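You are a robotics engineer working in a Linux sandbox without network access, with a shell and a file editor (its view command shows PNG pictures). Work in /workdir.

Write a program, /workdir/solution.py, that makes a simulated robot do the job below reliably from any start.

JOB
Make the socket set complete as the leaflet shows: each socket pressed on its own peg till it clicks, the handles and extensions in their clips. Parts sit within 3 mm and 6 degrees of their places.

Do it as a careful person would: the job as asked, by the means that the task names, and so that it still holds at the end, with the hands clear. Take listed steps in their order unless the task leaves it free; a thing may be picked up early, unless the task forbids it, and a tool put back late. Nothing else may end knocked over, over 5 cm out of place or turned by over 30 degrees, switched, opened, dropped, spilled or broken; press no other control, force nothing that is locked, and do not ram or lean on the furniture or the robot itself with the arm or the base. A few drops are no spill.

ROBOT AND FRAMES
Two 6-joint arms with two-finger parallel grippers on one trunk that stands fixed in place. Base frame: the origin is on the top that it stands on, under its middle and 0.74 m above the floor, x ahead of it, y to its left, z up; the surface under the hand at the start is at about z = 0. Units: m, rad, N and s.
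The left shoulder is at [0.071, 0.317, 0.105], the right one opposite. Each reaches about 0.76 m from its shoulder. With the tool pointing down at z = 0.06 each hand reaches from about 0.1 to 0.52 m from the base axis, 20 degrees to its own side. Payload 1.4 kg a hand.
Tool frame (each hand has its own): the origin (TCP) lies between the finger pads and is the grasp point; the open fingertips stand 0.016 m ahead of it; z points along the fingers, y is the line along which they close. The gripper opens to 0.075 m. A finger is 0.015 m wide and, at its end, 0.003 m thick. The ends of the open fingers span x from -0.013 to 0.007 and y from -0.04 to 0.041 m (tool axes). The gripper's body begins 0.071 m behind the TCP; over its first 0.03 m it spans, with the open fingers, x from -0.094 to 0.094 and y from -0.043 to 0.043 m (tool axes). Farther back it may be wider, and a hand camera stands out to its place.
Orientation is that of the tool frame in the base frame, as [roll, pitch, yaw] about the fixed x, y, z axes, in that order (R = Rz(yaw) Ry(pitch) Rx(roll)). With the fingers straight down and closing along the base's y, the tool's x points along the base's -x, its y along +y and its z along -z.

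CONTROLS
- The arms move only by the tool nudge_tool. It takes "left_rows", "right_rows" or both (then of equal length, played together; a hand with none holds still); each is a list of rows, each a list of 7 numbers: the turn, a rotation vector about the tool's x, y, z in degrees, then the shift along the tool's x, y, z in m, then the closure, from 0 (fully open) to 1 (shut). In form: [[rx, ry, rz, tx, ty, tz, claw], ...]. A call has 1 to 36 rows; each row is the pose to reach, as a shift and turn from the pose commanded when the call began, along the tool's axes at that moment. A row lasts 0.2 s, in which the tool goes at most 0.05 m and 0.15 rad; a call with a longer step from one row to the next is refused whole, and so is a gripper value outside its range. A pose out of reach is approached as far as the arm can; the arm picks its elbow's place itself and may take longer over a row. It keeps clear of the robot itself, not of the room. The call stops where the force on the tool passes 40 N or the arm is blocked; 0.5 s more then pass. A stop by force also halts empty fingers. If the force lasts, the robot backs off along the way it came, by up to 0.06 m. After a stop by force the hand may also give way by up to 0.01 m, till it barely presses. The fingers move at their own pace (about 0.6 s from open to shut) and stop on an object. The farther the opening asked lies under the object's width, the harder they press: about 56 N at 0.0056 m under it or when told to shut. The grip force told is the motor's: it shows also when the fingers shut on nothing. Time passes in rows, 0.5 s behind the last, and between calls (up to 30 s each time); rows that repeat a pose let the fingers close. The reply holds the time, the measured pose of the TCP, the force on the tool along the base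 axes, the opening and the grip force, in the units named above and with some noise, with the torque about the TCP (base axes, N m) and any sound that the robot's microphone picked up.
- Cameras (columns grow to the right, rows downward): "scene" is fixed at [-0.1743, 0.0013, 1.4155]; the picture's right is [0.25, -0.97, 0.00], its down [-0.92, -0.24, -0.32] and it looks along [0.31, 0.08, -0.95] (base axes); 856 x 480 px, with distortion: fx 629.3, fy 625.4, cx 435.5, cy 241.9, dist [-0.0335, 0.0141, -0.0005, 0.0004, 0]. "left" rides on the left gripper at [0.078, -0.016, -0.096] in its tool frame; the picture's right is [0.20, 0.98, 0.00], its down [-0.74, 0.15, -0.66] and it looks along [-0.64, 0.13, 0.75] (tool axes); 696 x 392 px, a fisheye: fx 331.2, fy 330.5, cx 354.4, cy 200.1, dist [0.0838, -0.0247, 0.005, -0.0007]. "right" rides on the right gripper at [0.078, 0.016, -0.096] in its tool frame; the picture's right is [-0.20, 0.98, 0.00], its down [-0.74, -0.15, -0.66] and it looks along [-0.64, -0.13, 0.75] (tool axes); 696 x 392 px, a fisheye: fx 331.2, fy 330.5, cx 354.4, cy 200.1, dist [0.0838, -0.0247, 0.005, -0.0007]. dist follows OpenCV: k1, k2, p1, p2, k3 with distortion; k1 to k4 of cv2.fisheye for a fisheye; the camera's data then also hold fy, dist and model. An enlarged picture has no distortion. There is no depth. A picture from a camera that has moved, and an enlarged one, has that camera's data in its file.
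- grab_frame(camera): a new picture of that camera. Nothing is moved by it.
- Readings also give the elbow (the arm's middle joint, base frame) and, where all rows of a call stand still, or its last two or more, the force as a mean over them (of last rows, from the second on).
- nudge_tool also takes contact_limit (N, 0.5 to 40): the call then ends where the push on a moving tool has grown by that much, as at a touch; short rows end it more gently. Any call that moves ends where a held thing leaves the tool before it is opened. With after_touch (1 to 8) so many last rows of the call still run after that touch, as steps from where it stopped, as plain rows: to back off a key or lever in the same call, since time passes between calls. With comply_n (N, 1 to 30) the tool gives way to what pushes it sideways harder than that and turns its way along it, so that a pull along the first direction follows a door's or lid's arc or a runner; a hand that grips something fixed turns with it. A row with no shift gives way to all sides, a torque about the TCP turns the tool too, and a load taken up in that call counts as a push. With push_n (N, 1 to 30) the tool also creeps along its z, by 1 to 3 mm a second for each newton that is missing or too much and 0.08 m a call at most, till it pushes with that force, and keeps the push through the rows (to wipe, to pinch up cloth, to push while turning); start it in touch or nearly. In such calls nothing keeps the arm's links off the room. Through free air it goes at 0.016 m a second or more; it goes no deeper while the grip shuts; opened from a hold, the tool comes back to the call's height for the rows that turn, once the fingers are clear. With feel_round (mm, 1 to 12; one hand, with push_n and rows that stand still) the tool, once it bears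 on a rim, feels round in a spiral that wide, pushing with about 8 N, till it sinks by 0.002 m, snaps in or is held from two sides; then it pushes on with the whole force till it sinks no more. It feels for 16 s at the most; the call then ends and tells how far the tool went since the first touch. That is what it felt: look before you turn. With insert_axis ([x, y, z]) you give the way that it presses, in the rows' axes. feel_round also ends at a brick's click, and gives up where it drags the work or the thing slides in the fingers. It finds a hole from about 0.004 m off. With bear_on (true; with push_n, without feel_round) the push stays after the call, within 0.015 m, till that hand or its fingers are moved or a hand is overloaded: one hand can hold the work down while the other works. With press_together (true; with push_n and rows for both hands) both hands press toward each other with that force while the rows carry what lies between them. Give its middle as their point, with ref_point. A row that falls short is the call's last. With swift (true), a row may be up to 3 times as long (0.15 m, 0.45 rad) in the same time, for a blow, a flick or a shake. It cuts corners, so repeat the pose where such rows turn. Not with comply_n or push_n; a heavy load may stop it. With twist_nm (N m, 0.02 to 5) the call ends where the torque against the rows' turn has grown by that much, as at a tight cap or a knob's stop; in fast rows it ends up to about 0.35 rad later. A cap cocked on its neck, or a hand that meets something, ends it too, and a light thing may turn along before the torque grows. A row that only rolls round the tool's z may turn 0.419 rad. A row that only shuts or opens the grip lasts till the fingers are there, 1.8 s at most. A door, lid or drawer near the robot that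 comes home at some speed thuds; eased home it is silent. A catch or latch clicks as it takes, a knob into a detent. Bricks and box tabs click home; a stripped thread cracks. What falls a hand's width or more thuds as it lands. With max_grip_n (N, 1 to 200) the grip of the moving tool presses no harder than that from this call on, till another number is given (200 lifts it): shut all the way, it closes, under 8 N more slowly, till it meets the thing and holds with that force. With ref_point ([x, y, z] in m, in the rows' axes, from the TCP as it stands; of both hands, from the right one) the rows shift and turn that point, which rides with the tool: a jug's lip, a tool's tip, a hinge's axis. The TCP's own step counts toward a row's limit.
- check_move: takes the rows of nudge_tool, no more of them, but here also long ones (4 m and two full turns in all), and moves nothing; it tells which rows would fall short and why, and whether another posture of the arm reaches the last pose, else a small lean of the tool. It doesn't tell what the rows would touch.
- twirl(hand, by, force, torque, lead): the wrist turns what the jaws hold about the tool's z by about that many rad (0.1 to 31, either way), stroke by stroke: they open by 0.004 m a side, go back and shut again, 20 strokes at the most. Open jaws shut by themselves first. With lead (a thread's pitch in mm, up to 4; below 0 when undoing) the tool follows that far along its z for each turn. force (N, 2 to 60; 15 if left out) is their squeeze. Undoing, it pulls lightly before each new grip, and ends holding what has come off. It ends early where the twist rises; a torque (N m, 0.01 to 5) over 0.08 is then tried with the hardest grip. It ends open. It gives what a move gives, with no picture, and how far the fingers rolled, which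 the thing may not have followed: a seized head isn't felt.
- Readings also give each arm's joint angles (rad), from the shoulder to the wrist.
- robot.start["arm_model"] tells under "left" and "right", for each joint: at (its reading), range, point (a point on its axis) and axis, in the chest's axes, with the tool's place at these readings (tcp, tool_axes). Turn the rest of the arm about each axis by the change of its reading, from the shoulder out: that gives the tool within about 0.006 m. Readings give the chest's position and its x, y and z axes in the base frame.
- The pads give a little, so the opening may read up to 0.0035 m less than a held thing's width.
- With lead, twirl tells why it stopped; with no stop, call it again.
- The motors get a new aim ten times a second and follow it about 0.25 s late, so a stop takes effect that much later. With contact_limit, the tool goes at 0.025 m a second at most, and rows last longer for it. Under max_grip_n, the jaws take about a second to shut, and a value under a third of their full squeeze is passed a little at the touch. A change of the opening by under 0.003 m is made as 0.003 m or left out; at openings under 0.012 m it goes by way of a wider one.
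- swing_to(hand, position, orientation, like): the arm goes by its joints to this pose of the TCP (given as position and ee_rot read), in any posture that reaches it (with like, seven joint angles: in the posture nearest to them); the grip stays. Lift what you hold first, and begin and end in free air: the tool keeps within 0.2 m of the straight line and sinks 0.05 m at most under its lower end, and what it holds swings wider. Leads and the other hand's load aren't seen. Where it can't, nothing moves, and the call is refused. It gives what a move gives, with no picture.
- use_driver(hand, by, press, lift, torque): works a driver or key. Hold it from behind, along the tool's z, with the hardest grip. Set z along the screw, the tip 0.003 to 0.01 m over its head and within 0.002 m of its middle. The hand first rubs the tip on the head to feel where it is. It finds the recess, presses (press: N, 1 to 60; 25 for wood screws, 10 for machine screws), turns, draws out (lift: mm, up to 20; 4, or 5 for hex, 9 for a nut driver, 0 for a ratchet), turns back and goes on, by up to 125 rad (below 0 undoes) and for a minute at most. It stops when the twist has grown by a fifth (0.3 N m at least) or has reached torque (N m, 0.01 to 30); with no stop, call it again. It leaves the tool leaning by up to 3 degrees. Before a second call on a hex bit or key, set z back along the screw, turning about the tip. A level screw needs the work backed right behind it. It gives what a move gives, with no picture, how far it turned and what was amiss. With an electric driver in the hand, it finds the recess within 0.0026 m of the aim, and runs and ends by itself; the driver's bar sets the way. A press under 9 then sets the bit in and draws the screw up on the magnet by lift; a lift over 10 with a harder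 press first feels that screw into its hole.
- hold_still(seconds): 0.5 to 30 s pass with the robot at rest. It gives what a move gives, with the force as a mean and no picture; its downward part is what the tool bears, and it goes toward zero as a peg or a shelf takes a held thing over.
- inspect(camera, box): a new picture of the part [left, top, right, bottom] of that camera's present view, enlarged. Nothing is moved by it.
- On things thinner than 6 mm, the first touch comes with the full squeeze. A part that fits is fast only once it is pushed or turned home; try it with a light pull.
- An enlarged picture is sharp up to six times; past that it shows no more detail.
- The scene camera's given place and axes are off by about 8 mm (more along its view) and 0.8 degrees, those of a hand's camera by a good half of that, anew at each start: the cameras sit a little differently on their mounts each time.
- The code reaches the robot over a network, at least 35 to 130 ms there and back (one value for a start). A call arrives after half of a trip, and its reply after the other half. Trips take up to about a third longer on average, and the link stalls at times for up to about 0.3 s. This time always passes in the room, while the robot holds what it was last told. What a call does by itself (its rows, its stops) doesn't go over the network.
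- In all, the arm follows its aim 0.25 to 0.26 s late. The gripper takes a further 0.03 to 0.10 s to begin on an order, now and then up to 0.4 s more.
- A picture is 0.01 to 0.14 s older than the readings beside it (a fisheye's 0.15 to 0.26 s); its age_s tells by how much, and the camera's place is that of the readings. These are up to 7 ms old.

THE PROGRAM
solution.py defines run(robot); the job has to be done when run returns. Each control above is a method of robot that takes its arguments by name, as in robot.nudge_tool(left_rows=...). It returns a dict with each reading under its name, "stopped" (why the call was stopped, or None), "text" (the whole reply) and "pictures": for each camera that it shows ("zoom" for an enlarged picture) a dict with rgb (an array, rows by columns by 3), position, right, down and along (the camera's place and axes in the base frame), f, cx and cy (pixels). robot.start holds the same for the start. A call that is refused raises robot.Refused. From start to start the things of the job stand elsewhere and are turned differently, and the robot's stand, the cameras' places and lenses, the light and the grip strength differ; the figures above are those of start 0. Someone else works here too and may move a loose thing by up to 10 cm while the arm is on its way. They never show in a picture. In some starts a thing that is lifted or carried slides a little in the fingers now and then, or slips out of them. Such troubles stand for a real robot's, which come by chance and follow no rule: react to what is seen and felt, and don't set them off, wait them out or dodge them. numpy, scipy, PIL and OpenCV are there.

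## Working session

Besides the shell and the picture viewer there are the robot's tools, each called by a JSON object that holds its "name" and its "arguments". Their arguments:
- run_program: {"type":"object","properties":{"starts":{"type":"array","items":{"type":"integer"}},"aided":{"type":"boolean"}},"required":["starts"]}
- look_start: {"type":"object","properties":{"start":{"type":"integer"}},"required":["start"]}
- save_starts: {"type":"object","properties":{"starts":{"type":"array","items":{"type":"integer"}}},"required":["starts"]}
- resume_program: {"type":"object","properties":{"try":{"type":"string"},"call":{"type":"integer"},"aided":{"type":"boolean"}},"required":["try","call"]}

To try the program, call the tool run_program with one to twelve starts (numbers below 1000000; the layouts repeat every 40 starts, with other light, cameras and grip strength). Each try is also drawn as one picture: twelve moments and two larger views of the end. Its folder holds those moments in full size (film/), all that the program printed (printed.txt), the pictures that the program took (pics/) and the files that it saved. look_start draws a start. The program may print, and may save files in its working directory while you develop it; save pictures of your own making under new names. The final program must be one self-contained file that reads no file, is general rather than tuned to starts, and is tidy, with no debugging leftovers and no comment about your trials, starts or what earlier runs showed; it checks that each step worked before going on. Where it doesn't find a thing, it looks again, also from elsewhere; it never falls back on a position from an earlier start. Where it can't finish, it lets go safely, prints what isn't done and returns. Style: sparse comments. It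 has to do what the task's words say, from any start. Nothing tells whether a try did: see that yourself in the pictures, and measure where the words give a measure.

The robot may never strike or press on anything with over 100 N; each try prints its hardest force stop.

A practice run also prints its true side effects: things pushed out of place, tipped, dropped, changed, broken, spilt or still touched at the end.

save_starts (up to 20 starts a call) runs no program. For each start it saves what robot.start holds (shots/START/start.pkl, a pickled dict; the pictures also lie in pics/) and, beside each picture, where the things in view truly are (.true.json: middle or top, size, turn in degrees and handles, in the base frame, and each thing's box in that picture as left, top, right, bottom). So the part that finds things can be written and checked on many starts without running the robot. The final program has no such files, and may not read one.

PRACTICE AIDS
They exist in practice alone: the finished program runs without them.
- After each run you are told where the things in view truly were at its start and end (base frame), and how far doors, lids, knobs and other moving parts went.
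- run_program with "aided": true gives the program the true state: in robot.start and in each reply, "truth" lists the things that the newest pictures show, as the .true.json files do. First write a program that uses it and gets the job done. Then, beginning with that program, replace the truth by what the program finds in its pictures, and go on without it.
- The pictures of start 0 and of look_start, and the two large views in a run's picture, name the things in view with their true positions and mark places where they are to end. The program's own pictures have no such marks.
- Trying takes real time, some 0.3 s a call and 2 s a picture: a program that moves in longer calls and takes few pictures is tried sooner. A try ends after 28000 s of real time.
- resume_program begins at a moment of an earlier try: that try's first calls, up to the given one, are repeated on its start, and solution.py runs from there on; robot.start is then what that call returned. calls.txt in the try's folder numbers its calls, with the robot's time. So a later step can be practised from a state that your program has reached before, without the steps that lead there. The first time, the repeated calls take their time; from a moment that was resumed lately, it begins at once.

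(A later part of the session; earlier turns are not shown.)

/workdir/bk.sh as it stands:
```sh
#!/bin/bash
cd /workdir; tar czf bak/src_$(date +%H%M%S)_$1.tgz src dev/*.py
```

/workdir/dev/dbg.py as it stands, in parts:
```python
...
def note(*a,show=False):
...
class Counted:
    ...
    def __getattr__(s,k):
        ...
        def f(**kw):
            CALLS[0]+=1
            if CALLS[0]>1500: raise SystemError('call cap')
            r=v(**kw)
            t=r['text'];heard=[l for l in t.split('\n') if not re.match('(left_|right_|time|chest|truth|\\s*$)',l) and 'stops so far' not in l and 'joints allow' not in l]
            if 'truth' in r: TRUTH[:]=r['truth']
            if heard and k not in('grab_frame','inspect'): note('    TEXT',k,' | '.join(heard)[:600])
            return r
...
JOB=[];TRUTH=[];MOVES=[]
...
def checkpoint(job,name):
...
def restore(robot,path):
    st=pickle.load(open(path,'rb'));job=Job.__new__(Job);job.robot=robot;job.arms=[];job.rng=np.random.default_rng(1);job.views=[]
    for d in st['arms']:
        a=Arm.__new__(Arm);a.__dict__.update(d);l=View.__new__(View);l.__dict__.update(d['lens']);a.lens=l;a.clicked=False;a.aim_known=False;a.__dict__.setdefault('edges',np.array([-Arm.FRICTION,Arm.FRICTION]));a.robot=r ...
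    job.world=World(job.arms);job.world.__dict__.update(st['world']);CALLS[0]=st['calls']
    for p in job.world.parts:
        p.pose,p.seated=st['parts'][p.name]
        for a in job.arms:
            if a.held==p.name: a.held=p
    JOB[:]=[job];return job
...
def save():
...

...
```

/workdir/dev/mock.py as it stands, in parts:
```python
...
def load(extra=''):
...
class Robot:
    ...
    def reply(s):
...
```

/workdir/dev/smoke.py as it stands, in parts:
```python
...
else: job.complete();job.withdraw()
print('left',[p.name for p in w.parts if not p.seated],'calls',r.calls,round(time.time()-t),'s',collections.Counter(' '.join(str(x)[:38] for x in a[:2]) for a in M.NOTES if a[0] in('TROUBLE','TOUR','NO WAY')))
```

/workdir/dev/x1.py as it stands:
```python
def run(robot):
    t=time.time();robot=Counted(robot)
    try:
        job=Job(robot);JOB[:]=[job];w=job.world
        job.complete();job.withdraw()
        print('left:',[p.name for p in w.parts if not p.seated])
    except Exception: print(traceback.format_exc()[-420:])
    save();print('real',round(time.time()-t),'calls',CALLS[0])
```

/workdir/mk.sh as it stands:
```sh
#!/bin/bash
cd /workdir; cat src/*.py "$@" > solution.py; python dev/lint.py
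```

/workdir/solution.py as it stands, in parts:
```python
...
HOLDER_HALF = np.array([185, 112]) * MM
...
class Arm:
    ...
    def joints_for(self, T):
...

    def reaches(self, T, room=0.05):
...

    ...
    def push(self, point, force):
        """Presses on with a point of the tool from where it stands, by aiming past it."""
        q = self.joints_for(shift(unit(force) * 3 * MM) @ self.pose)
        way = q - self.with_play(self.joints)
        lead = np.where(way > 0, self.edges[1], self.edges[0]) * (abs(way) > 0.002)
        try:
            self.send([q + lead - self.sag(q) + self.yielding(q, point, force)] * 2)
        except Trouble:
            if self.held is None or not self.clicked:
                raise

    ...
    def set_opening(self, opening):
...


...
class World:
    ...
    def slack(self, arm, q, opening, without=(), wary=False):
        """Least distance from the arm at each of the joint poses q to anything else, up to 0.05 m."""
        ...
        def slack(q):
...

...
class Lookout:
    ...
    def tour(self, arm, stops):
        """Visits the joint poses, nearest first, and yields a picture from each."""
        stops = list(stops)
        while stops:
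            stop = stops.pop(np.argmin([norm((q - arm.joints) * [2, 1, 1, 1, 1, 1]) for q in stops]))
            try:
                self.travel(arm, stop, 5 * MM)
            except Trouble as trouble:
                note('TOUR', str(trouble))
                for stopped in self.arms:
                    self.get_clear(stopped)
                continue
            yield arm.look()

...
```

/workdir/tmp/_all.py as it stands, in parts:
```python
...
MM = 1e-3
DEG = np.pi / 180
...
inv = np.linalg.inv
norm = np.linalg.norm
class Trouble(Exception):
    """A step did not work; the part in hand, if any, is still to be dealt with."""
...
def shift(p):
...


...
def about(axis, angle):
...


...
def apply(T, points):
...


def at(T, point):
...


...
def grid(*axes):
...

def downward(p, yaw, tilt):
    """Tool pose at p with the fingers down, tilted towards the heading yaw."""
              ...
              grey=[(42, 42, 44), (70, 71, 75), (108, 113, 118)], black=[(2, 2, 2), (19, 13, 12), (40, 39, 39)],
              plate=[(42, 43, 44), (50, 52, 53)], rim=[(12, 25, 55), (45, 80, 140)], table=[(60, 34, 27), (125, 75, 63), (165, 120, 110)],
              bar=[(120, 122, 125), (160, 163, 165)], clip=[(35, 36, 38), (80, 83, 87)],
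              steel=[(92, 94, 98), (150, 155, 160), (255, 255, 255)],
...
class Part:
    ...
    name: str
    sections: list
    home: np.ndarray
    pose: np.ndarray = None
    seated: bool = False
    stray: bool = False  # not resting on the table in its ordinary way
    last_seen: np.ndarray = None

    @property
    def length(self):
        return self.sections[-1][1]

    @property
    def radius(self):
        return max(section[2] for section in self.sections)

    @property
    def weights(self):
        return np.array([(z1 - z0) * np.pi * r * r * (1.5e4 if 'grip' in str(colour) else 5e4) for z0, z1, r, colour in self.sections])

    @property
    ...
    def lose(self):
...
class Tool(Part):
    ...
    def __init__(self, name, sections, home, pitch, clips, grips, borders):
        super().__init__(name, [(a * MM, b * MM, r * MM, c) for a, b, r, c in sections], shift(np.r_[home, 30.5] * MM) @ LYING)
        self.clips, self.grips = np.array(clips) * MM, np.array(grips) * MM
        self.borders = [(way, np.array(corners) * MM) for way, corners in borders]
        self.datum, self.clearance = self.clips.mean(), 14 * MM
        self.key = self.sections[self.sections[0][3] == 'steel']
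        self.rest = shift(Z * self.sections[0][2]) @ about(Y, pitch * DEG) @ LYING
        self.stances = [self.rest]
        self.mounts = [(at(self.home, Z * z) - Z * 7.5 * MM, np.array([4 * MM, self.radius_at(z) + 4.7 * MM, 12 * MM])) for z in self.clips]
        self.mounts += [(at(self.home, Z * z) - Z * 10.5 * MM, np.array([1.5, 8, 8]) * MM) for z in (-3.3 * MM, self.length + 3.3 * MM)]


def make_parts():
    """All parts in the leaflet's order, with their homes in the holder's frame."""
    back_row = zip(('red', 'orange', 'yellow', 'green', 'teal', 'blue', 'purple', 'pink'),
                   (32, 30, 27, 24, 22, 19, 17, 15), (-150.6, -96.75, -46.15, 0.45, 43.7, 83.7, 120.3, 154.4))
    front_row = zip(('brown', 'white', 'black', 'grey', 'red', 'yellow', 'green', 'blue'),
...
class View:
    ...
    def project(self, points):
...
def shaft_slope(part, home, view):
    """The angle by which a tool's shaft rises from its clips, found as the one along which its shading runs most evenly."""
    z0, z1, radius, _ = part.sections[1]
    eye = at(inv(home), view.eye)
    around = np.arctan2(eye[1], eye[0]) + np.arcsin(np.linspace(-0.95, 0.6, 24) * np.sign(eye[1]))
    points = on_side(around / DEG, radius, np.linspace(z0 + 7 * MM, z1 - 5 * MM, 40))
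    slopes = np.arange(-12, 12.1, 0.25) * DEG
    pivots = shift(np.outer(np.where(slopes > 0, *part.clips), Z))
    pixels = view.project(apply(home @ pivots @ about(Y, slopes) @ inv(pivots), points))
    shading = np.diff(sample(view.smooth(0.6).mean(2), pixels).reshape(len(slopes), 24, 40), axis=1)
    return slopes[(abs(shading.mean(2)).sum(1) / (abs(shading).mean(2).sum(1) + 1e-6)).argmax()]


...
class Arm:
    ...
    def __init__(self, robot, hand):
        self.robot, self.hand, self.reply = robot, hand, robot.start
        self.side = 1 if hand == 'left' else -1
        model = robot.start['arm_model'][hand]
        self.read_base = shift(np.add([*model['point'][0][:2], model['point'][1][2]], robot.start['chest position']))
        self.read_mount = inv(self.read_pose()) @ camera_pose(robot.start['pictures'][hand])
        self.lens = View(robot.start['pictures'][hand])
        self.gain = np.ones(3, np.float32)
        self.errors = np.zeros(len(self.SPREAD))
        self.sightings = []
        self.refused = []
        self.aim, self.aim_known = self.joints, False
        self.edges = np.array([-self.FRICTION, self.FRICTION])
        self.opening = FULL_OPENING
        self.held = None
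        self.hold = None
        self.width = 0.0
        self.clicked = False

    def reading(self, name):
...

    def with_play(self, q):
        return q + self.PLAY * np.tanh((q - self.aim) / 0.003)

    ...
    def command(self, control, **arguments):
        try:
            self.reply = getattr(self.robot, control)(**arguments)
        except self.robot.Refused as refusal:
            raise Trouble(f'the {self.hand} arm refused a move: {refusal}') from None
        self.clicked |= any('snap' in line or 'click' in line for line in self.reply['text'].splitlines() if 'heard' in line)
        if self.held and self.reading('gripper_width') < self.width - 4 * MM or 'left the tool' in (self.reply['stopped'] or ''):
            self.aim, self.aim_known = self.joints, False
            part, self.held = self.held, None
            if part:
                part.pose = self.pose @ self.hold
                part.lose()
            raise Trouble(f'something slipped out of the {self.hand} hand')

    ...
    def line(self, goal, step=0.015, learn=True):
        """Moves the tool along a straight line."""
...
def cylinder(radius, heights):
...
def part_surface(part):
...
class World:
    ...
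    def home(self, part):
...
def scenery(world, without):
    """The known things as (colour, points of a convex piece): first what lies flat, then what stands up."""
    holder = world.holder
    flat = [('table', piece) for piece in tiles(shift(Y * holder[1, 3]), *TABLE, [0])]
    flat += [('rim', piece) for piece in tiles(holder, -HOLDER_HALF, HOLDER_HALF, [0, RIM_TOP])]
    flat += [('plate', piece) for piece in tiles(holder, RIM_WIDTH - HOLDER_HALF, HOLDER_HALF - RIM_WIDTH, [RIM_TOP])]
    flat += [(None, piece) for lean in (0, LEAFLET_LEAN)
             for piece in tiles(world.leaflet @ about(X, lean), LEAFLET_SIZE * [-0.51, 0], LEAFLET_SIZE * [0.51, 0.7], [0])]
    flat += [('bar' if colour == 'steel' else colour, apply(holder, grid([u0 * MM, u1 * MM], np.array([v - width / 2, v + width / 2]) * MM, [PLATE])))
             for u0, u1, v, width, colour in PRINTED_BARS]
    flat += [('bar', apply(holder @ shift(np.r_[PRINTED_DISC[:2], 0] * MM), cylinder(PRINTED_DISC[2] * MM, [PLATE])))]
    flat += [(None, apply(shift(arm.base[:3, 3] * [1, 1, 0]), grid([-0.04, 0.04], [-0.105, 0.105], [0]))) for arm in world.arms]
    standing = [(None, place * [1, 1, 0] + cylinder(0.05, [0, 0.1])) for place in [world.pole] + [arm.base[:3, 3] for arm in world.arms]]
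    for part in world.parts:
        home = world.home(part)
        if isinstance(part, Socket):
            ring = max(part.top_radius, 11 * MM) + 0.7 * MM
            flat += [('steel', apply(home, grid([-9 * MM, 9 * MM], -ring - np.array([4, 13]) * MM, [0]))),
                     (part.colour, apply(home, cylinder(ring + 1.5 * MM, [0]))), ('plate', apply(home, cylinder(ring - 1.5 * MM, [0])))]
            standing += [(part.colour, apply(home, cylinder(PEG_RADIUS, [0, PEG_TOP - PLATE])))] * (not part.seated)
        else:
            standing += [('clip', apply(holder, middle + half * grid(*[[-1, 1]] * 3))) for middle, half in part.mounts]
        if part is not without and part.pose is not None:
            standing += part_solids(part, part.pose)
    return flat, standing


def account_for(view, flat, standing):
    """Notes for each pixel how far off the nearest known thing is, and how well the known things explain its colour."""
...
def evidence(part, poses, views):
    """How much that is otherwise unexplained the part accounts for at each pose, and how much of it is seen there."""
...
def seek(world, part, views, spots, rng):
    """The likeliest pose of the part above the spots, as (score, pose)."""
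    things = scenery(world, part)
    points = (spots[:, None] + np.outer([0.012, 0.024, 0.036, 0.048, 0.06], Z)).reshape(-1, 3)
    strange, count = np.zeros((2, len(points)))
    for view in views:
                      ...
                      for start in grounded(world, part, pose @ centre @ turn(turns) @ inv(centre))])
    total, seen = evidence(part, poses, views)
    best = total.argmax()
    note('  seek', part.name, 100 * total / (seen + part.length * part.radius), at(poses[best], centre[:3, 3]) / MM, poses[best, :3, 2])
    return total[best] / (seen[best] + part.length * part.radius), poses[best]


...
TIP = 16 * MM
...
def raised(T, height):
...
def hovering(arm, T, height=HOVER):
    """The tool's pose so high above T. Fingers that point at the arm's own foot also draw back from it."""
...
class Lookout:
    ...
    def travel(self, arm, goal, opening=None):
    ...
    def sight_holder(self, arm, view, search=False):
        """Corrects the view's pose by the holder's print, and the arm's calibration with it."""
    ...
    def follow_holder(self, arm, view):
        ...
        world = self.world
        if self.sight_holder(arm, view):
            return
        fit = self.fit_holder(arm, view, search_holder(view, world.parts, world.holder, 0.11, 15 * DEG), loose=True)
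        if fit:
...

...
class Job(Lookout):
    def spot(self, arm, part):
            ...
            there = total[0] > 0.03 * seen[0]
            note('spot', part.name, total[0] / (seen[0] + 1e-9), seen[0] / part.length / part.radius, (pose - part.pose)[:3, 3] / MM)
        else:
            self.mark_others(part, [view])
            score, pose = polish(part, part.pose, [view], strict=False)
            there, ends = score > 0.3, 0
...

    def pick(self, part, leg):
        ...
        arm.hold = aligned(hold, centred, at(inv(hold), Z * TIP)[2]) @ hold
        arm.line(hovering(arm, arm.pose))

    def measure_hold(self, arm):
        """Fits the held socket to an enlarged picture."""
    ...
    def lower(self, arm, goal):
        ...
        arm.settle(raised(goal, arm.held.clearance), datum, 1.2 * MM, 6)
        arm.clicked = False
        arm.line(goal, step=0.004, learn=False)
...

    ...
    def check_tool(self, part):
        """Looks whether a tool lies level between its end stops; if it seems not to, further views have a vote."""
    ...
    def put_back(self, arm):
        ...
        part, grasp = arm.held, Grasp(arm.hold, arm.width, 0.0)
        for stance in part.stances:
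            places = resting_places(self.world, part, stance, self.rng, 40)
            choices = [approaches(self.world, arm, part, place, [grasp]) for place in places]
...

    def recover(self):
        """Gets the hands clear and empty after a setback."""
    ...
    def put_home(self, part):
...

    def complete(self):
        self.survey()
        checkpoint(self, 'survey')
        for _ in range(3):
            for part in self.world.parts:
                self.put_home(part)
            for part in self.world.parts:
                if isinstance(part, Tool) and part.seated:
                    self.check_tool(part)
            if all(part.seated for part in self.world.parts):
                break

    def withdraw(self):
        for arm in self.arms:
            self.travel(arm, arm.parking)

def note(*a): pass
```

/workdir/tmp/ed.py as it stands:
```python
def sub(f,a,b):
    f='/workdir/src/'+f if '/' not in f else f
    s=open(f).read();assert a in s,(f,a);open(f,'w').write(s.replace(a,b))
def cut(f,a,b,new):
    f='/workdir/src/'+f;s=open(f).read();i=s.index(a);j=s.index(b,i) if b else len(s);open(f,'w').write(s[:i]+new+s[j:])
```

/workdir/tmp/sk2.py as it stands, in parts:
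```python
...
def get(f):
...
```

View /workdir/tmp/a.png

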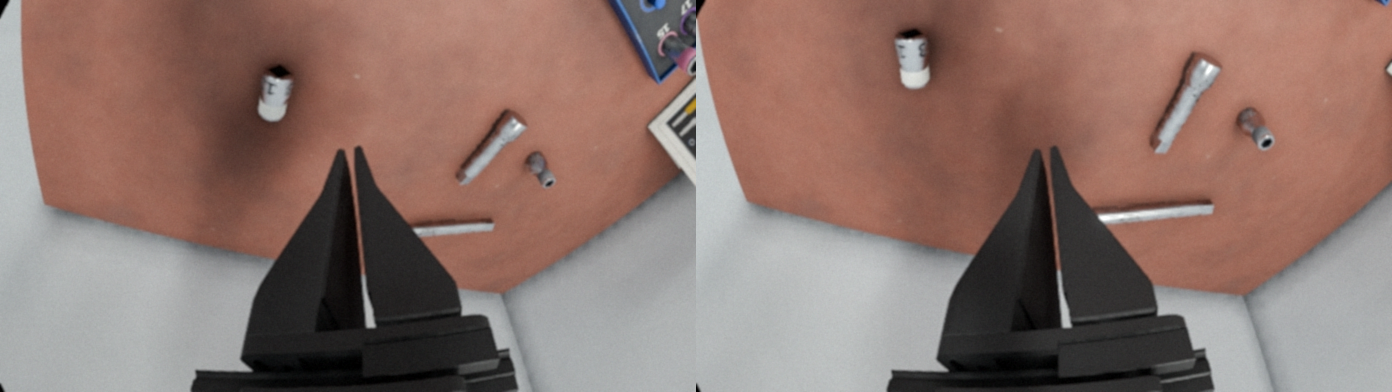

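```bash
cd /workdir && ./bk.sh pre045 >/dev/null; cat > tmp/e1.py <<'E'
import sys;sys.path[:0]=['/workdir/tmp']
from ed import *
sub('b_model',"plate=[(42, 43, 44), (50, 52, 53)]","plate=[(28, 29, 30), (42, 43, 44), (50, 52, 53)]")
sub('b_model',"bar=[(120, 122, 125), (160, 163, 165)]","bar=[(120, 122, 125), (175, 178, 180)]")
sub('b_model','''(-3.3 * MM, self.length + 3.3 * MM)]
''','''(-3.3 * MM, self.length + 3.3 * MM)]

    def sloped(self, slopes):
        """Motions that raise one end of the tool while it still bears on the other end's clip."""
        pivots = shift(np.outer(np.where(slopes > 0, *self.clips), Z))
        return pivots @ about(Y, slopes) @ inv(pivots)
''')
sub('d_parts','''    pivots = shift(np.outer(np.where(slopes > 0, *part.clips), Z))
    pixels = view.project(apply(home @ pivots @ about(Y, slopes) @ inv(pivots), points))''','''    pixels = view.project(apply(home @ part.sloped(slopes), points))''')
sub('f_zstray',"grid([-0.04, 0.04], [-0.105, 0.105], [0])","grid([-0.048, 0.048], [-0.113, 0.113], [0])")
sub('f_zstray',"cylinder(0.05, [0, 0.1])","cylinder(0.058, [0, 0.1])")
E
python tmp/e1.py; ./mk.sh; cat > tmp/sk6.py <<'E'
from sys import path,argv;path[:0]=['/workdir/dev','/workdir/tmp']
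from sk2 import *
import json
R=json.load(open('/workdir/tmp/sk_dark.json'));out={}
for k,r in R.items():
    if 'socket' in r['name'] or r['e'] is None: continue
    c,V,job,part=get(f'/workdir/tmp/cases/{k}.pkl');w=job.world;home=w.home(part);things=scenery(w,part)
    for v in V: account_for(v,*things)
    slides,slopes=grid(np.arange(-20,21,2)*MM,np.arange(-12,13,2)*DEG).T
    P=home@part.sloped(slopes)@shift(np.outer(slides,Z));t,s=evidence(part,P,V);b=t.argmax();t0,_=evidence(part,np.array(r['pose'])[None],V)
    tr=at(inv(home),c['true'][0])-Z*part.length/2;yaw=(c['true'][2]-np.degrees(np.arctan2(home[1,2],home[0,2]))+180)%360-180
    inn=abs(tr[1])<3*MM and abs(yaw)<6 and abs(tr[2])<.025
    out.setdefault((part.name,bool(inn)),[]).append(f"{t[b]/t0[0]:.2f}"+(f"/{(slides[b]-tr[2])/MM:.0f}/{slopes[b]/DEG:.0f}" if inn else ''))
for k,v in sorted(out.items()): print(k,' '.join(v))
E
python tmp/sk6.py
```

```text
NAME 1302 note
NAME 1585 note
NAME 1701 note
NAME 1765 compare
NAME 1771 note
NAME 1795 note
NAME 1806 compare
NAME 1814 note
NAME 1861 state
NAME 1863 state
NAME 1866 state
NAME 1868 state
NAME 1969 checkpoint
NAME 1973 checkpoint
NAME 869 note
NAME 1607 note
NAME 1746 note
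NAME 1754 note
NAME 1824 note
NAME 1897 note
NAME 1898 compare
NAME 1724 compare
NAME 1963 note
NAME 1564 note
NAME 1961 note
NAME 1967 note
unused: ['.complete', '.withdraw']Traceback (most recent call last):
  File "/workdir/tmp/e1.py", line 3, in <module>
    sub('b_model',"plate=[(42, 43, 44), (50, 52, 53)]","plate=[(28, 29, 30), (42, 43, 44), (50, 52, 53)]")
    ~~~^^^^^^^^^^^^^^^^^^^^^^^^^^^^^^^^^^^^^^^^^^^^^^^^^^^^^^^^^^^^^^^^^^^^^^^^^^^^^^^^^^^^^^^^^^^^^^^^^^^
  File "/workdir/tmp/ed.py", line 3, in sub
    s=open(f).read();assert a in s,(f,a);open(f,'w').write(s.replace(a,b))
      ~~~~^^^
FileNotFoundError: [Errno 2] No such file or directory: '/workdir/src/b_model'
Traceback (most recent call last):
  File "/workdir/tmp/sk6.py", line 10, in <module>
    P=home@part.sloped(slopes)@shift(np.outer(slides,Z));t,s=evidence(part,P,V);b=t.argmax();t0,_=evidence(part,np.array(r['pose'])[None],V)
           ^^^^^^^^^^^
AttributeError: 'Tool' object has no attribute 'sloped'
```

```bash
cd /workdir && cat tmp/ed.py; sed -i "s#'/workdir/src/'+f#'/workdir/src/'+f.removesuffix('.py')+'.py'#g" tmp/ed.py; python tmp/e1.py && ./mk.sh dev/dbg.py dev/x1.py && python tmp/sk6.py
```

```text
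def sub(f,a,b):
    f='/workdir/src/'+f if '/' not in f else f
    s=open(f).read();assert a in s,(f,a);open(f,'w').write(s.replace(a,b))
def cut(f,a,b,new):
    f='/workdir/src/'+f;s=open(f).read();i=s.index(a);j=s.index(b,i) if b else len(s);open(f,'w').write(s[:i]+new+s[j:])
unused: ['SHOW']
('long extension', False) 0.12 -0.02 0.00 0.61 0.04 0.09 0.31 0.00
('long extension', True) 0.95/3/4 0.81/15/-2 0.81/1/0 0.87/10/0 0.88/-2/0 0.74/-0/0
('ratchet handle', False) -0.01 0.00 -0.00 0.00 -0.02 0.74 -0.01 -0.00
('ratchet handle', True) 0.86/1/-2 0.89/-3/0 0.90/1/0 0.88/-3/0 0.87/-2/-4 0.91/-2/0 0.70/-5/-4
('short extension', False) 0.22 0.00 0.00 0.04 0.03 0.02 0.94 0.94 0.00 0.01 0.23 0.42 0.02 0.08
('short extension', True) 0.92/-7/2 0.81/10/-6 0.94/1/0 0.92/8/0 0.87/-0/0 0.93/-0/-2 0.84/2/0 0.90/-0/0 0.87/2/0 0.80/-1/4 0.84/2/2 0.91/2/2 0.83/1/0 0.90/3/4 0.88/-5/4 0.81/3/0 0.72/3/0 0.78/-4/2
('spinner handle', False) 0.16 -0.01 -0.01 0.68 0.00 -0.00 -0.00 0.00 -0.00 -0.00
('spinner handle', True) 0.95/1/4 0.97/5/2 0.96/2/0 0.92/1/0 0.87/1/0 0.92/-1/0 0.94/-0/0 0.85/-2/-10
```

```bash
cd /workdir && cat > tmp/e2.py <<'E'
import sys;sys.path[:0]=['/workdir/tmp']
from ed import *
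sub('f_zstray','''    total, seen = evidence(part, poses, views)
    best = total.argmax()
    note('  seek', part.name, 100 * total / (seen + part.length * part.radius), at(poses[best], centre[:3, 3]) / MM, poses[best, :3, 2])
''','''    odds = np.where(poses[:, 2, 2] < -0.7, 0.8, 1)
    if isinstance(part, Tool):
        slides, slopes = grid(np.arange(-20, 21, 2) * MM, np.arange(-12, 13, 2) * DEG).T
        in_clips = world.home(part) @ part.sloped(slopes) @ shift(np.outer(slides, Z))
        poses, odds = np.vstack([poses, in_clips]), np.r_[odds, np.full(len(in_clips), 1.28)]
    total, seen = evidence(part, poses, views)
    best = (total * odds).argmax()
    note('  seek', part.name, (100 * total / (seen + part.length * part.radius))[[best, *range(len(turns))]], at(poses[best], centre[:3, 3]) / MM, poses[best, :3, 2])
''')
sub('i_job','''            self.sight_holder(arm, view)
            account_for(view, *scenery(self.world, part))
''','''            by_holder = self.sight_holder(arm, view)
            account_for(view, *scenery(self.world, part))
''')
sub('i_job','''(pose - part.pose)[:3, 3] / MM)
        else:
''','''(pose - part.pose)[:3, 3] / MM)
            pose = part.pose if by_holder else pose
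        else:
''')
sub('i_job','''        arm.line(hovering(arm, arm.pose))

    def measure_hold''','''        gripping, arm.sounds = arm.pose, ''
        arm.line(hovering(arm, gripping))
        if 'pop' in arm.sounds:
            part.lose()
            sockets = [other for other in self.world.parts if other.seated and isinstance(other, Socket)]
            arm.held = min(sockets, key=lambda other: norm(other.middle - gripping[:3, 3]))
            arm.hold, arm.held.seated = inv(gripping) @ arm.held.pose, False
            raise Trouble(f'the {arm.held.name} came off its peg')

    def measure_hold''')
sub('i_job','''        if 'pop' in arm.sounds:
            part.lose()
            sockets = [other for other in self.world.parts if other.seated and isinstance(other, Socket)]
''','''        sockets = [other for other in self.world.parts if other.seated and isinstance(other, Socket)]
        if sockets and 'pop' in arm.sounds:
            part.lose()
''')
sub('i_job',"arm.clicked = False","arm.sounds = ''")
sub('e_arm',"        self.clicked = False\n","        self.sounds = ''\n")
sub('e_arm','''        self.clicked |= any('snap' in line or 'click' in line for line in self.reply['text'].splitlines() if 'heard' in line)
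''','''        self.sounds += ''.join(line for line in self.reply['text'].splitlines() if 'heard' in line)
''')
sub('e_arm','''    def with_play(''','''    @property
    def clicked(self):
        return 'snap' in self.sounds or 'click' in self.sounds

    def with_play(''')
sub('i_job','''        for stance in part.stances:
''','''        hanging = downward(0 * Z, 0, 0) @ arm.hold
        for stance in part.stances + [raised(hanging, max(TIP, -apply(hanging, part_surface(part))[:, 2].min()))]:
''')
cut('i_job','    def complete(self):',None,'''    def complete(self):
        for _ in range(3):
            for part in self.world.parts:
                self.put_home(part)
            for part in self.world.parts:
                if isinstance(part, Tool) and part.seated:
                    self.check_tool(part)
            if all(part.seated for part in self.world.parts):
                break

    def withdraw(self):
        for arm in self.arms:
            self.travel(arm, arm.parking)

    def persist(self, step):
        """Whether a step of the job succeeds within a few tries."""
        for attempt in range(4):
            try:
                if attempt and self.world.holder is not None:
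                    self.recover()
                step()
                return True
            except Exception as trouble:
                note('PERSIST', traceback.format_exc()[-600:])
                print(f'Setback: {trouble}.')
        return False


def run(robot):
    job = Job(robot)
    if job.persist(job.survey):
        checkpoint(job, 'survey')
        job.persist(job.complete)
    if job.world.holder is not None and not job.persist(job.withdraw):
        print('Not done: the hands are not back at rest.')
    missing = [part.name for part in job.world.parts if not part.seated]
    print(f'Not done: {", ".join(missing)}.' if missing else 'The set is complete.')
''')
sub('/workdir/dev/dbg.py','a.clicked=False;','')
E
python tmp/e2.py; cat dev/lint.py; cat dev/data.py
```

```text
import ast,sys,builtins,collections
src=open('/workdir/solution.py').read();tree=ast.parse(src);defs=collections.defaultdict(list)
for n in ast.walk(tree):
    if isinstance(n,ast.ClassDef):
        for f in n.body:
            if isinstance(f,ast.FunctionDef): defs['.'+f.name].append(f)
for f in tree.body:
    if isinstance(f,ast.FunctionDef): defs[f.name].append(f)
def fits(f,c,m):
    a=f.args;names=[x.arg for x in a.args][m:];n=len(c.args);kw=[k.arg for k in c.keywords]
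    if any(isinstance(x,ast.Starred) for x in c.args) or None in kw: return True
    if n>len(names) and not a.vararg: return False
    if any(k not in names[n:]+[x.arg for x in a.kwonlyargs] for k in kw) and not a.kwarg: return False
    return all(x in kw for x in names[n:len(names)-len(a.defaults)])
known=set(dir(builtins));attrs=set()
for n in ast.walk(tree):
    if isinstance(n,ast.Name) and isinstance(n.ctx,ast.Store): known.add(n.id)
    elif isinstance(n,(ast.FunctionDef,ast.ClassDef)): known.add(n.name);attrs.add(n.name)
    elif isinstance(n,ast.arg): known.add(n.arg)
    elif isinstance(n,ast.alias): known.add((n.asname or n.name).split('.')[0])
    elif isinstance(n,ast.ExceptHandler) and n.name: known.add(n.name)
    if isinstance(n,ast.Attribute) and isinstance(n.ctx,ast.Store): attrs.add(n.attr)
    if isinstance(n,ast.ClassDef): attrs|={t.id for s in n.body for t in ast.walk(s) if isinstance(t,ast.Name) and isinstance(t.ctx,ast.Store)}
used=set()
for n in ast.walk(tree):
    if isinstance(n,ast.Call):
        k='.'+n.func.attr if isinstance(n.func,ast.Attribute) else getattr(n.func,'id',None)
        if k in defs and k not in('.__init__','.eye') and not any(fits(f,n,k[0]=='.') for f in defs[k]): print('CALL',n.lineno,ast.unparse(n)[:90])
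    if isinstance(n,ast.Name) and isinstance(n.ctx,ast.Load):
        used.add(n.id)
        if n.id not in known: print('NAME',n.lineno,n.id)
    if isinstance(n,ast.Attribute) and isinstance(n.ctx,ast.Load):
        used.add('.'+n.attr)
        if getattr(n.value,'id','') in('arm','self','world','part','leg','view','fit') and n.attr not in attrs and n.attr[0]!='_': print('ATTR',n.lineno,n.attr)
top=[t.id for s in tree.body if isinstance(s,ast.Assign) for t in ast.walk(s) if isinstance(t,ast.Name) and isinstance(t.ctx,ast.Store)]
print('unused:',[k for k in [*defs,*top] if k not in used and '__' not in k and k not in('run','restore')])
import sys;sys.path[:0]=['/workdir/dev','/workdir/tmp']
from mock import *
import cv2
def views(M,run):
    D=pickle.load(open(f'/workdir/runs/{run}/log.pkl','rb'));out=[]
    for v in D['views']:
        w=M.View.__new__(M.View);w.lens=v['lens'];w.rgb=v['rgb'];w.size=np.array(w.rgb.shape[1::-1]);w.pose=v['pose'];w.tool=v['tool'];w.hand=v['hand'];w.joints=v['joints'];out.append(w)
    n=int(run.split('start')[1])%40;T=truth(n);H=T['socket holder']
    Ht=M.shift(np.array(H['centre'])*[1,1,0])@M.about(M.Z,H['yaw']*M.DEG);G=D['holder']@M.inv(Ht)
    return out,D,G,T
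RUNS=['013_start3','015_start55','015_start105']+[f'016_start{n}' for n in(40,52,73,69,62,46)]
def coded(M,run):
    V,D,G,T=views(M,run)
    for h in('left','right'):
        vs=[v for v in V if v.hand==h];g=M.white_balance(vs[:10],D['holder'])
        for v in vs: v.codes=M.colour_codes(v,g,M.hand_cover(v,0.005));v.gain=g
    return V,D,G,T
def true_pose(M,p,G,T):
    t=T.get(p.name) or T.get(p.name.replace(' socket','-banded socket'))
    if t is None: return None
    P=G@M.shift(np.r_[t['centre'][:2],0])@M.about(M.Z,t['yaw']*M.DEG)
    return P if isinstance(p,M.Socket) else P@M.shift([-p.length/2,0,0])@p.rest
```

```bash
cd /workdir && cat > tmp/e3.py <<'E'
import sys;sys.path[:0]=['/workdir/tmp']
from ed import *
sub('i_job','''    def withdraw(self):
''','''    def withdraw(self):
        self.recover()
''')
sub('/workdir/dev/dbg.py',"raise SystemError('call cap')","raise KeyboardInterrupt('call cap')")
E
python tmp/e3.py
cat > dev/x1.py <<'E'
_run=run;_init=Job.__init__
def _i(self,robot): _init(self,robot);JOB[:]=[self]
Job.__init__=_i
def run(robot):
    t=time.time()
    try: _run(Counted(robot))
    except BaseException: print(traceback.format_exc()[-420:])
    save();print('real',round(time.time()-t),'calls',CALLS[0])
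E
cat > dev/x3.py <<'E'
def drop(self,arm):
    part=arm.held;w=self.world;rng=self.rng2;self.drops.remove(part)
    if rng.random()<.55:
        for _ in range(40):
            goal=shift(np.r_[rng.normal(0,[.04,.07]),rng.uniform(0,.05)])@arm.pose
            m=at(inv(w.holder)@goal@arm.hold,Z*part.length/2)
            if (abs(m[:2])<HOLDER_HALF).all() and arm.reaches(goal) and w.slack(arm,arm.joints_for(goal)[None],arm.width+.012)[0]>.012:
                self.travel(arm,arm.joints_for(goal));break
    part.pose=arm.pose@arm.hold;arm.held=None;arm.set_opening(arm.width+12*MM);part.lose()
    raise Trouble('INJECTED')
_ss,_st,_i2=Job.seat_socket,Job.seat_tool,Job.__init__
Job.seat_socket=lambda self,arm: drop(self,arm) if arm.held in self.drops else _ss(self,arm)
Job.seat_tool=lambda self,arm: drop(self,arm) if arm.held in self.drops else _st(self,arm)
def _j(self,robot):
    _i2(self,robot);self.rng2=np.random.default_rng(int(abs(robot.start['left_position'][1])*1e4)+7)
    self.drops=[self.world.parts[self.rng2.integers(a,b)] for a,b in((0,8),(8,12),(12,16),(16,20))]
Job.__init__=_j
E
cat > fin.sh <<'E'
#!/bin/bash
# the final file: src without the debugging calls
cd /workdir; python - <<'P'
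import re,glob
s=''.join(open(f).read() for f in sorted(glob.glob('src/*.py')))
s=re.sub(r'(?m)^ *(note|compare|state|checkpoint)\(.*\n','',s)
s=s.replace('except Trouble as trouble:','except Trouble:')
open('solution.py','w').write(s.rstrip('\n')+'\n')
P
python dev/lint.py
E
chmod +x fin.sh; sed -i "s/^def checkpoint.*//" /dev/null; sed -i "s/M=load('\\\\nNOTES=\[\]/M=load('\\\\nimport traceback\\\\nNOTES=[]/" dev/smoke.py; sed -i "s/if a\[0\] in('TROUBLE','TOUR','NO WAY')))/if a[0] in('TROUBLE','TOUR','NO WAY')),[a[1][-300:] for a in M.NOTES if a[0]=='PERSIST'])/" dev/smoke.py; ./mk.sh dev/dbg.py dev/x1.py dev/x3.py; export OMP_NUM_THREADS=1; (python dev/smoke.py 3 0.15 red,white,short,ratchet & python dev/smoke.py 7 0.25 pink,deep\ blue,long; wait)
```

```text
unused: ['SHOW']
The set is complete.
left [] calls 323 64 s Counter({'TROUBLE something slipped out of the right han': 1, 'TROUBLE the right arm stopped: force': 1, 'TROUBLE the ratchet handle is no longer where ': 1}) []
The set is complete.
left [] calls 1173 244 s Counter({'TROUBLE the long extension is no longer where ': 4, 'TROUBLE the pink socket is no longer where it ': 1, 'TROUBLE something slipped out of the right han': 1, 'TROUBLE the right arm stopped: force': 1}) []sed: couldn't edit /dev/null: not a regular file
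```

```bash
cd /workdir && ./mk.sh dev/dbg.py dev/x1.py dev/x3.py
```

```text
unused: ['SHOW']
```

{"name": "run_program", "arguments": {"starts": [41,45,47,49,53,57], "aided": true}}

```text
start 41: the program ran to its end; ended at 2806 s after 1290 calls; force stops 0; side effects: none; picture: runs/045_start41/film.png
truly, at the start (base frame, m): socket holder middle [0.294, -0.106, 0.018], turned -93.0 degrees; ratchet handle middle [0.389, 0.334, 0.017], turned 7.0 degrees; short extension middle [0.362, -0.453, 0.01], turned -116.0 degrees; long extension middle [0.361, -0.583, 0.009], turned 21.0 degrees; spinner handle middle [0.456, 0.196, 0.013], turned -108.0 degrees; red-banded socket middle [0.17, 0.132, 0.021], turned -83.0 degrees; orange-banded socket middle [0.099, -0.489, 0.021], turned 5.0 degrees; yellow-banded socket middle [0.284, 0.192, 0.021], turned 77.0 degrees; green-banded socket middle [0.29, -0.434, 0.021], turned 62.0 degrees; teal-banded socket middle [0.371, 0.267, 0.019], turned -113.0 degrees; blue-banded socket middle [0.223, -0.352, 0.019], turned -89.0 degrees; purple-banded socket middle [0.173, 0.262, 0.019], turned -19.0 degrees; pink-banded socket middle [0.451, -0.257, 0.019], turned 148.0 degrees; brown-banded socket middle [0.101, 0.134, 0.019], turned -30.0 degrees; white-banded socket middle [0.162, -0.386, 0.019], turned -26.0 degrees; black-banded socket middle [0.279, 0.244, 0.019], turned 91.0 degrees
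truly, at the end (base frame, m): socket holder middle [0.294, -0.106, 0.018], turned -93.0 degrees; ratchet handle middle [0.259, -0.048, 0.036], turned -92.0 degrees; short extension middle [0.25, -0.228, 0.031], turned -93.0 degrees; long extension middle [0.214, -0.014, 0.031], turned -92.0 degrees; spinner handle middle [0.206, -0.188, 0.031], turned -93.0 degrees; red-banded socket middle [0.379, 0.041, 0.033], turned -67.0 degrees; orange-banded socket middle [0.376, -0.013, 0.033], turned 152.0 degrees; yellow-banded socket middle [0.374, -0.063, 0.033], turned 169.0 degrees; green-banded socket middle [0.372, -0.11, 0.033], turned 147.0 degrees; teal-banded socket middle [0.37, -0.153, 0.031], turned -155.0 degrees; blue-banded socket middle [0.368, -0.193, 0.031], turned 38.0 degrees; purple-banded socket middle [0.366, -0.23, 0.031], turned -120.0 degrees; pink-banded socket middle [0.364, -0.264, 0.031], turned 24.0 degrees; brown-banded socket middle [0.315, 0.045, 0.031], turned -64.0 degrees; white-banded socket middle [0.313, 0.002, 0.031], turned 43.0 degrees; black-banded socket middle [0.311, -0.041, 0.031], turned 58.0 degrees
The set is complete.
real 2403 calls 1290

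start 45: the program ran to its end; ended at 1789 s after 851 calls; force stops 0; side effects: none; picture: runs/045_start45/film.png
truly, at the start (base frame, m): socket holder middle [0.269, 0.176, 0.018], turned -91.0 degrees; ratchet handle middle [0.277, 0.657, 0.017], turned 9.0 degrees; short extension middle [0.399, -0.151, 0.01], turned -67.0 degrees; long extension middle [0.315, -0.297, 0.009], turned 18.0 degrees; spinner handle middle [0.418, 0.422, 0.013], turned -89.0 degrees; red-banded socket middle [0.165, 0.409, 0.021], turned -95.0 degrees; orange-banded socket middle [0.163, -0.108, 0.021], turned -9.0 degrees; yellow-banded socket middle [0.283, 0.49, 0.021], turned 70.0 degrees; green-banded socket middle [0.276, -0.135, 0.021], turned 68.0 degrees; teal-banded socket middle [0.37, 0.568, 0.019], turned -158.0 degrees; blue-banded socket middle [0.141, -0.052, 0.019], turned -99.0 degrees; purple-banded socket middle [0.147, 0.542, 0.019], turned -46.0 degrees; pink-banded socket middle [0.352, -0.043, 0.019], turned 165.0 degrees; brown-banded socket middle [0.104, 0.441, 0.019], turned -78.0 degrees; white-banded socket middle [0.225, -0.117, 0.019], turned -79.0 degrees; black-banded socket middle [0.254, 0.556, 0.019], turned 109.0 degrees
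truly, at the end (base frame, m): socket holder middle [0.269, 0.176, 0.018], turned -91.0 degrees; ratchet handle middle [0.233, 0.234, 0.036], turned -91.0 degrees; short extension middle [0.228, 0.053, 0.031], turned -91.0 degrees; long extension middle [0.187, 0.268, 0.031], turned -91.0 degrees; spinner handle middle [0.183, 0.092, 0.031], turned -91.0 degrees; red-banded socket middle [0.35, 0.325, 0.033], turned -158.0 degrees; orange-banded socket middle [0.349, 0.271, 0.033], turned 6.0 degrees; yellow-banded socket middle [0.348, 0.221, 0.033], turned -35.0 degrees; green-banded socket middle [0.347, 0.174, 0.033], turned 92.0 degrees; teal-banded socket middle [0.346, 0.131, 0.031], turned 97.0 degrees; blue-banded socket middle [0.345, 0.09, 0.031], turned -94.0 degrees; purple-banded socket middle [0.344, 0.054, 0.031], turned 156.0 degrees; pink-banded socket middle [0.343, 0.02, 0.031], turned 140.0 degrees; brown-banded socket middle [0.286, 0.328, 0.031], turned -174.0 degrees; white-banded socket middle [0.285, 0.284, 0.031], turned 87.0 degrees; black-banded socket middle [0.284, 0.241, 0.031], turned 44.0 degrees
The set is complete.
real 1566 calls 851

start 47: the program ran to its end; ended at 2842 s after 1331 calls; force stops 0; side effects: none; picture: runs/045_start47/film.png
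truly, at the start (base frame, m): socket holder middle [0.313, -0.025, 0.018], turned -88.0 degrees; ratchet handle middle [0.247, 0.441, 0.017], turned -9.0 degrees; short extension middle [0.427, -0.331, 0.01], turned -104.0 degrees; long extension middle [0.414, -0.486, 0.009], turned 25.0 degrees; spinner handle middle [0.446, 0.301, 0.013], turned -95.0 degrees; red-banded socket middle [0.124, 0.102, 0.021], turned -70.0 degrees; orange-banded socket middle [0.176, -0.391, 0.021], turned -34.0 degrees; yellow-banded socket middle [0.289, 0.294, 0.021], turned 69.0 degrees; green-banded socket middle [0.303, -0.321, 0.021], turned 71.0 degrees; teal-banded socket middle [0.355, 0.34, 0.019], turned -154.0 degrees; blue-banded socket middle [0.149, -0.205, 0.019], turned -126.0 degrees; purple-banded socket middle [0.167, 0.284, 0.019], turned -24.0 degrees; pink-banded socket middle [0.422, -0.255, 0.019], turned 172.0 degrees; brown-banded socket middle [0.141, 0.179, 0.019], turned -56.0 degrees; white-banded socket middle [0.204, -0.259, 0.019], turned -46.0 degrees; black-banded socket middle [0.282, 0.372, 0.019], turned 137.0 degrees
truly, at the end (base frame, m): socket holder middle [0.313, -0.025, 0.018], turned -88.0 degrees; ratchet handle middle [0.274, 0.031, 0.036], turned -88.0 degrees; short extension middle [0.279, -0.148, 0.031], turned -88.0 degrees; long extension middle [0.226, 0.062, 0.031], turned -88.0 degrees; spinner handle middle [0.232, -0.116, 0.031], turned -88.0 degrees; red-banded socket middle [0.386, 0.128, 0.033], turned -27.0 degrees; orange-banded socket middle [0.388, 0.074, 0.033], turned 100.0 degrees; yellow-banded socket middle [0.389, 0.024, 0.033], turned 14.0 degrees; green-banded socket middle [0.391, -0.023, 0.033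], turned 134.0 degrees; teal-banded socket middle [0.392, -0.066, 0.031], turned 119.0 degrees; blue-banded socket middle [0.393, -0.106, 0.031], turned -119.0 degrees; purple-banded socket middle [0.394, -0.143, 0.031], turned -90.0 degrees; pink-banded socket middle [0.395, -0.177, 0.031], turned -123.0 degrees; brown-banded socket middle [0.322, 0.128, 0.031], turned -74.0 degrees; white-banded socket middle [0.323, 0.084, 0.031], turned 33.0 degrees; black-banded socket middle [0.325, 0.041, 0.031], turned 72.0 degrees
The set is complete.
real 2408 calls 1331

start 49: the program ran to its end; ended at 2236 s after 1054 calls; force stops 0; side effects: none; picture: runs/045_start49/film.png
truly, at the start (base frame, m): socket holder middle [0.279, 0.181, 0.018], turned -87.0 degrees; ratchet handle middle [0.318, 0.673, 0.017], turned 10.0 degrees; short extension middle [0.366, -0.169, 0.01], turned -84.0 degrees; long extension middle [0.308, -0.263, 0.009], turned -11.0 degrees; spinner handle middle [0.458, 0.495, 0.013], turned -60.0 degrees; red-banded socket middle [0.206, 0.424, 0.021], turned -84.0 degrees; orange-banded socket middle [0.168, -0.207, 0.021], turned -28.0 degrees; yellow-banded socket middle [0.28, 0.495, 0.021], turned 70.0 degrees; green-banded socket middle [0.286, -0.112, 0.021], turned 68.0 degrees; teal-banded socket middle [0.354, 0.56, 0.019], turned -135.0 degrees; blue-banded socket middle [0.12, 0.025, 0.019], turned -97.0 degrees; purple-banded socket middle [0.12, 0.54, 0.019], turned -45.0 degrees; pink-banded socket middle [0.353, -0.046, 0.019], turned 150.0 degrees; brown-banded socket middle [0.11, 0.419, 0.019], turned -54.0 degrees; white-banded socket middle [0.23, -0.052, 0.019], turned -69.0 degrees;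 black-banded socket middle [0.15, 0.474, 0.019], turned 107.0 degrees
truly, at the end (base frame, m): socket holder middle [0.279, 0.181, 0.018], turned -87.0 degrees; ratchet handle middle [0.239, 0.235, 0.035], turned -87.0 degrees; short extension middle [0.248, 0.056, 0.031], turned -87.0 degrees; long extension middle [0.19, 0.266, 0.031], turned -87.0 degrees; spinner handle middle [0.2, 0.089, 0.031], turned -86.0 degrees; red-banded socket middle [0.349, 0.335, 0.033], turned -123.0 degrees; orange-banded socket middle [0.352, 0.282, 0.033], turned 105.0 degrees; yellow-banded socket middle [0.355, 0.231, 0.033], turned -72.0 degrees; green-banded socket middle [0.357, 0.184, 0.033], turned 62.0 degrees; teal-banded socket middle [0.359, 0.141, 0.031], turned 117.0 degrees; blue-banded socket middle [0.361, 0.101, 0.031], turned -85.0 degrees; purple-banded socket middle [0.363, 0.064, 0.031], turned 166.0 degrees; pink-banded socket middle [0.365, 0.03, 0.031], turned -139.0 degrees; brown-banded socket middle [0.285, 0.333, 0.031], turned 18.0 degrees; white-banded socket middle [0.288, 0.29, 0.031], turned -6.0 degrees; black-banded socket middle [0.29, 0.247, 0.031], turned 39.0 degrees
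The set is complete.
real 1960 calls 1054

start 53: the program ran to its end; ended at 2809 s after 1323 calls; force stops 0; side effects: none; picture: runs/045_start53/film.png
truly, at the start (base frame, m): socket holder middle [0.339, 0.083, 0.018], turned -90.0 degrees; ratchet handle middle [0.368, 0.546, 0.017], turned -16.0 degrees; short extension middle [0.376, -0.233, 0.01], turned -86.0 degrees; long extension middle [0.414, -0.366, 0.009], turned 22.0 degrees; spinner handle middle [0.489, 0.361, 0.013], turned -55.0 degrees; red-banded socket middle [0.171, 0.23, 0.021], turned -95.0 degrees; orange-banded socket middle [0.107, -0.162, 0.021], turned 9.0 degrees; yellow-banded socket middle [0.283, 0.392, 0.021], turned 82.0 degrees; green-banded socket middle [0.274, -0.211, 0.021], turned 58.0 degrees; teal-banded socket middle [0.39, 0.454, 0.019], turned -94.0 degrees; blue-banded socket middle [0.117, -0.022, 0.019], turned -75.0 degrees; purple-banded socket middle [0.156, 0.452, 0.019], turned -14.0 degrees; pink-banded socket middle [0.418, -0.136, 0.019], turned 134.0 degrees; brown-banded socket middle [0.16, 0.362, 0.019], turned -60.0 degrees; white-banded socket middle [0.214, -0.18, 0.019], turned -29.0 degrees; black-banded socket middle [0.403, 0.396, 0.019], turned 87.0 degrees
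truly, at the end (base frame, m): socket holder middle [0.339, 0.083, 0.018], turned -90.0 degrees; ratchet handle middle [0.296, 0.139, 0.03], turned -90.0 degrees; short extension middle [0.3, -0.04, 0.031], turned -90.0 degrees; long extension middle [0.256, 0.172, 0.031], turned -90.0 degrees; spinner handle middle [0.255, -0.004, 0.031], turned -90.0 degrees; red-banded socket middle [0.417, 0.233, 0.033], turned 150.0 degrees; orange-banded socket middle [0.417, 0.179, 0.033], turned 138.0 degrees; yellow-banded socket middle [0.417, 0.128, 0.033], turned 33.0 degrees; green-banded socket middle [0.417, 0.082, 0.033], turned 99.0 degrees; teal-banded socket middle [0.416, 0.039, 0.031], turned 175.0 degrees; blue-banded socket middle [0.416, -0.002, 0.031], turned -64.0 degrees; purple-banded socket middle [0.416, -0.038, 0.031], turned 166.0 degrees; pink-banded socket middle [0.416, -0.073, 0.031], turned 175.0 degrees; brown-banded socket middle [0.353, 0.235, 0.031], turned -47.0 degrees; white-banded socket middle [0.353, 0.191, 0.031], turned 42.0 degrees; black-banded socket middle [0.353, 0.148, 0.031], turned 48.0 degrees
The set is complete.
real 2393 calls 1323

start 57: the program ran to its end; ended at 2749 s after 1272 calls; force stops 0; side effects: none; picture: runs/045_start57/film.png
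truly, at the start (base frame, m): socket holder middle [0.315, -0.216, 0.018], turned -87.0 degrees; ratchet handle middle [0.398, 0.252, 0.017], turned -18.0 degrees; short extension middle [0.359, -0.552, 0.01], turned -64.0 degrees; long extension middle [0.217, -0.671, 0.009], turned 20.0 degrees; spinner handle middle [0.417, 0.085, 0.013], turned -90.0 degrees; red-banded socket middle [0.117, -0.025, 0.021], turned -114.0 degrees; orange-banded socket middle [0.189, -0.578, 0.021], turned 2.0 degrees; yellow-banded socket middle [0.159, 0.041, 0.021], turned 88.0 degrees; green-banded socket middle [0.282, -0.517, 0.021], turned 73.0 degrees; teal-banded socket middle [0.298, 0.104, 0.019], turned -98.0 degrees; blue-banded socket middle [0.202, -0.459, 0.019], turned -94.0 degrees; purple-banded socket middle [0.129, 0.167, 0.019], turned 4.0 degrees; pink-banded socket middle [0.328, -0.456, 0.019], turned 170.0 degrees; brown-banded socket middle [0.198, 0.1, 0.019], turned -26.0 degrees; white-banded socket middle [0.114, -0.445, 0.019], turned -28.0 degrees; black-banded socket middle [0.242, 0.175, 0.019], turned 92.0 degrees
truly, at the end (base frame, m): socket holder middle [0.315, -0.216, 0.018], turned -87.0 degrees; ratchet handle middle [0.271, -0.162, 0.035], turned -86.0 degrees; short extension middle [0.285, -0.341, 0.031], turned -86.0 degrees; long extension middle [0.225, -0.132, 0.031], turned -87.0 degrees; spinner handle middle [0.237, -0.307, 0.031], turned -87.0 degrees; red-banded socket middle [0.383, -0.061, 0.033], turned -161.0 degrees; orange-banded socket middle [0.387, -0.115, 0.033], turned 139.0 degrees; yellow-banded socket middle [0.39, -0.165, 0.033], turned 76.0 degrees; green-banded socket middle [0.393, -0.212, 0.033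], turned 170.0 degrees; teal-banded socket middle [0.395, -0.255, 0.031], turned 147.0 degrees; blue-banded socket middle [0.397, -0.295, 0.031], turned -98.0 degrees; purple-banded socket middle [0.4, -0.332, 0.031], turned -10.0 degrees; pink-banded socket middle [0.402, -0.366, 0.031], turned 62.0 degrees; brown-banded socket middle [0.319, -0.063, 0.031], turned -62.0 degrees; white-banded socket middle [0.385, -0.108, 0.073], turned 108.0 degrees; black-banded socket middle [0.325, -0.15, 0.031], turned 58.0 degrees
Not done: white socket.
real 2372 calls 1272
```

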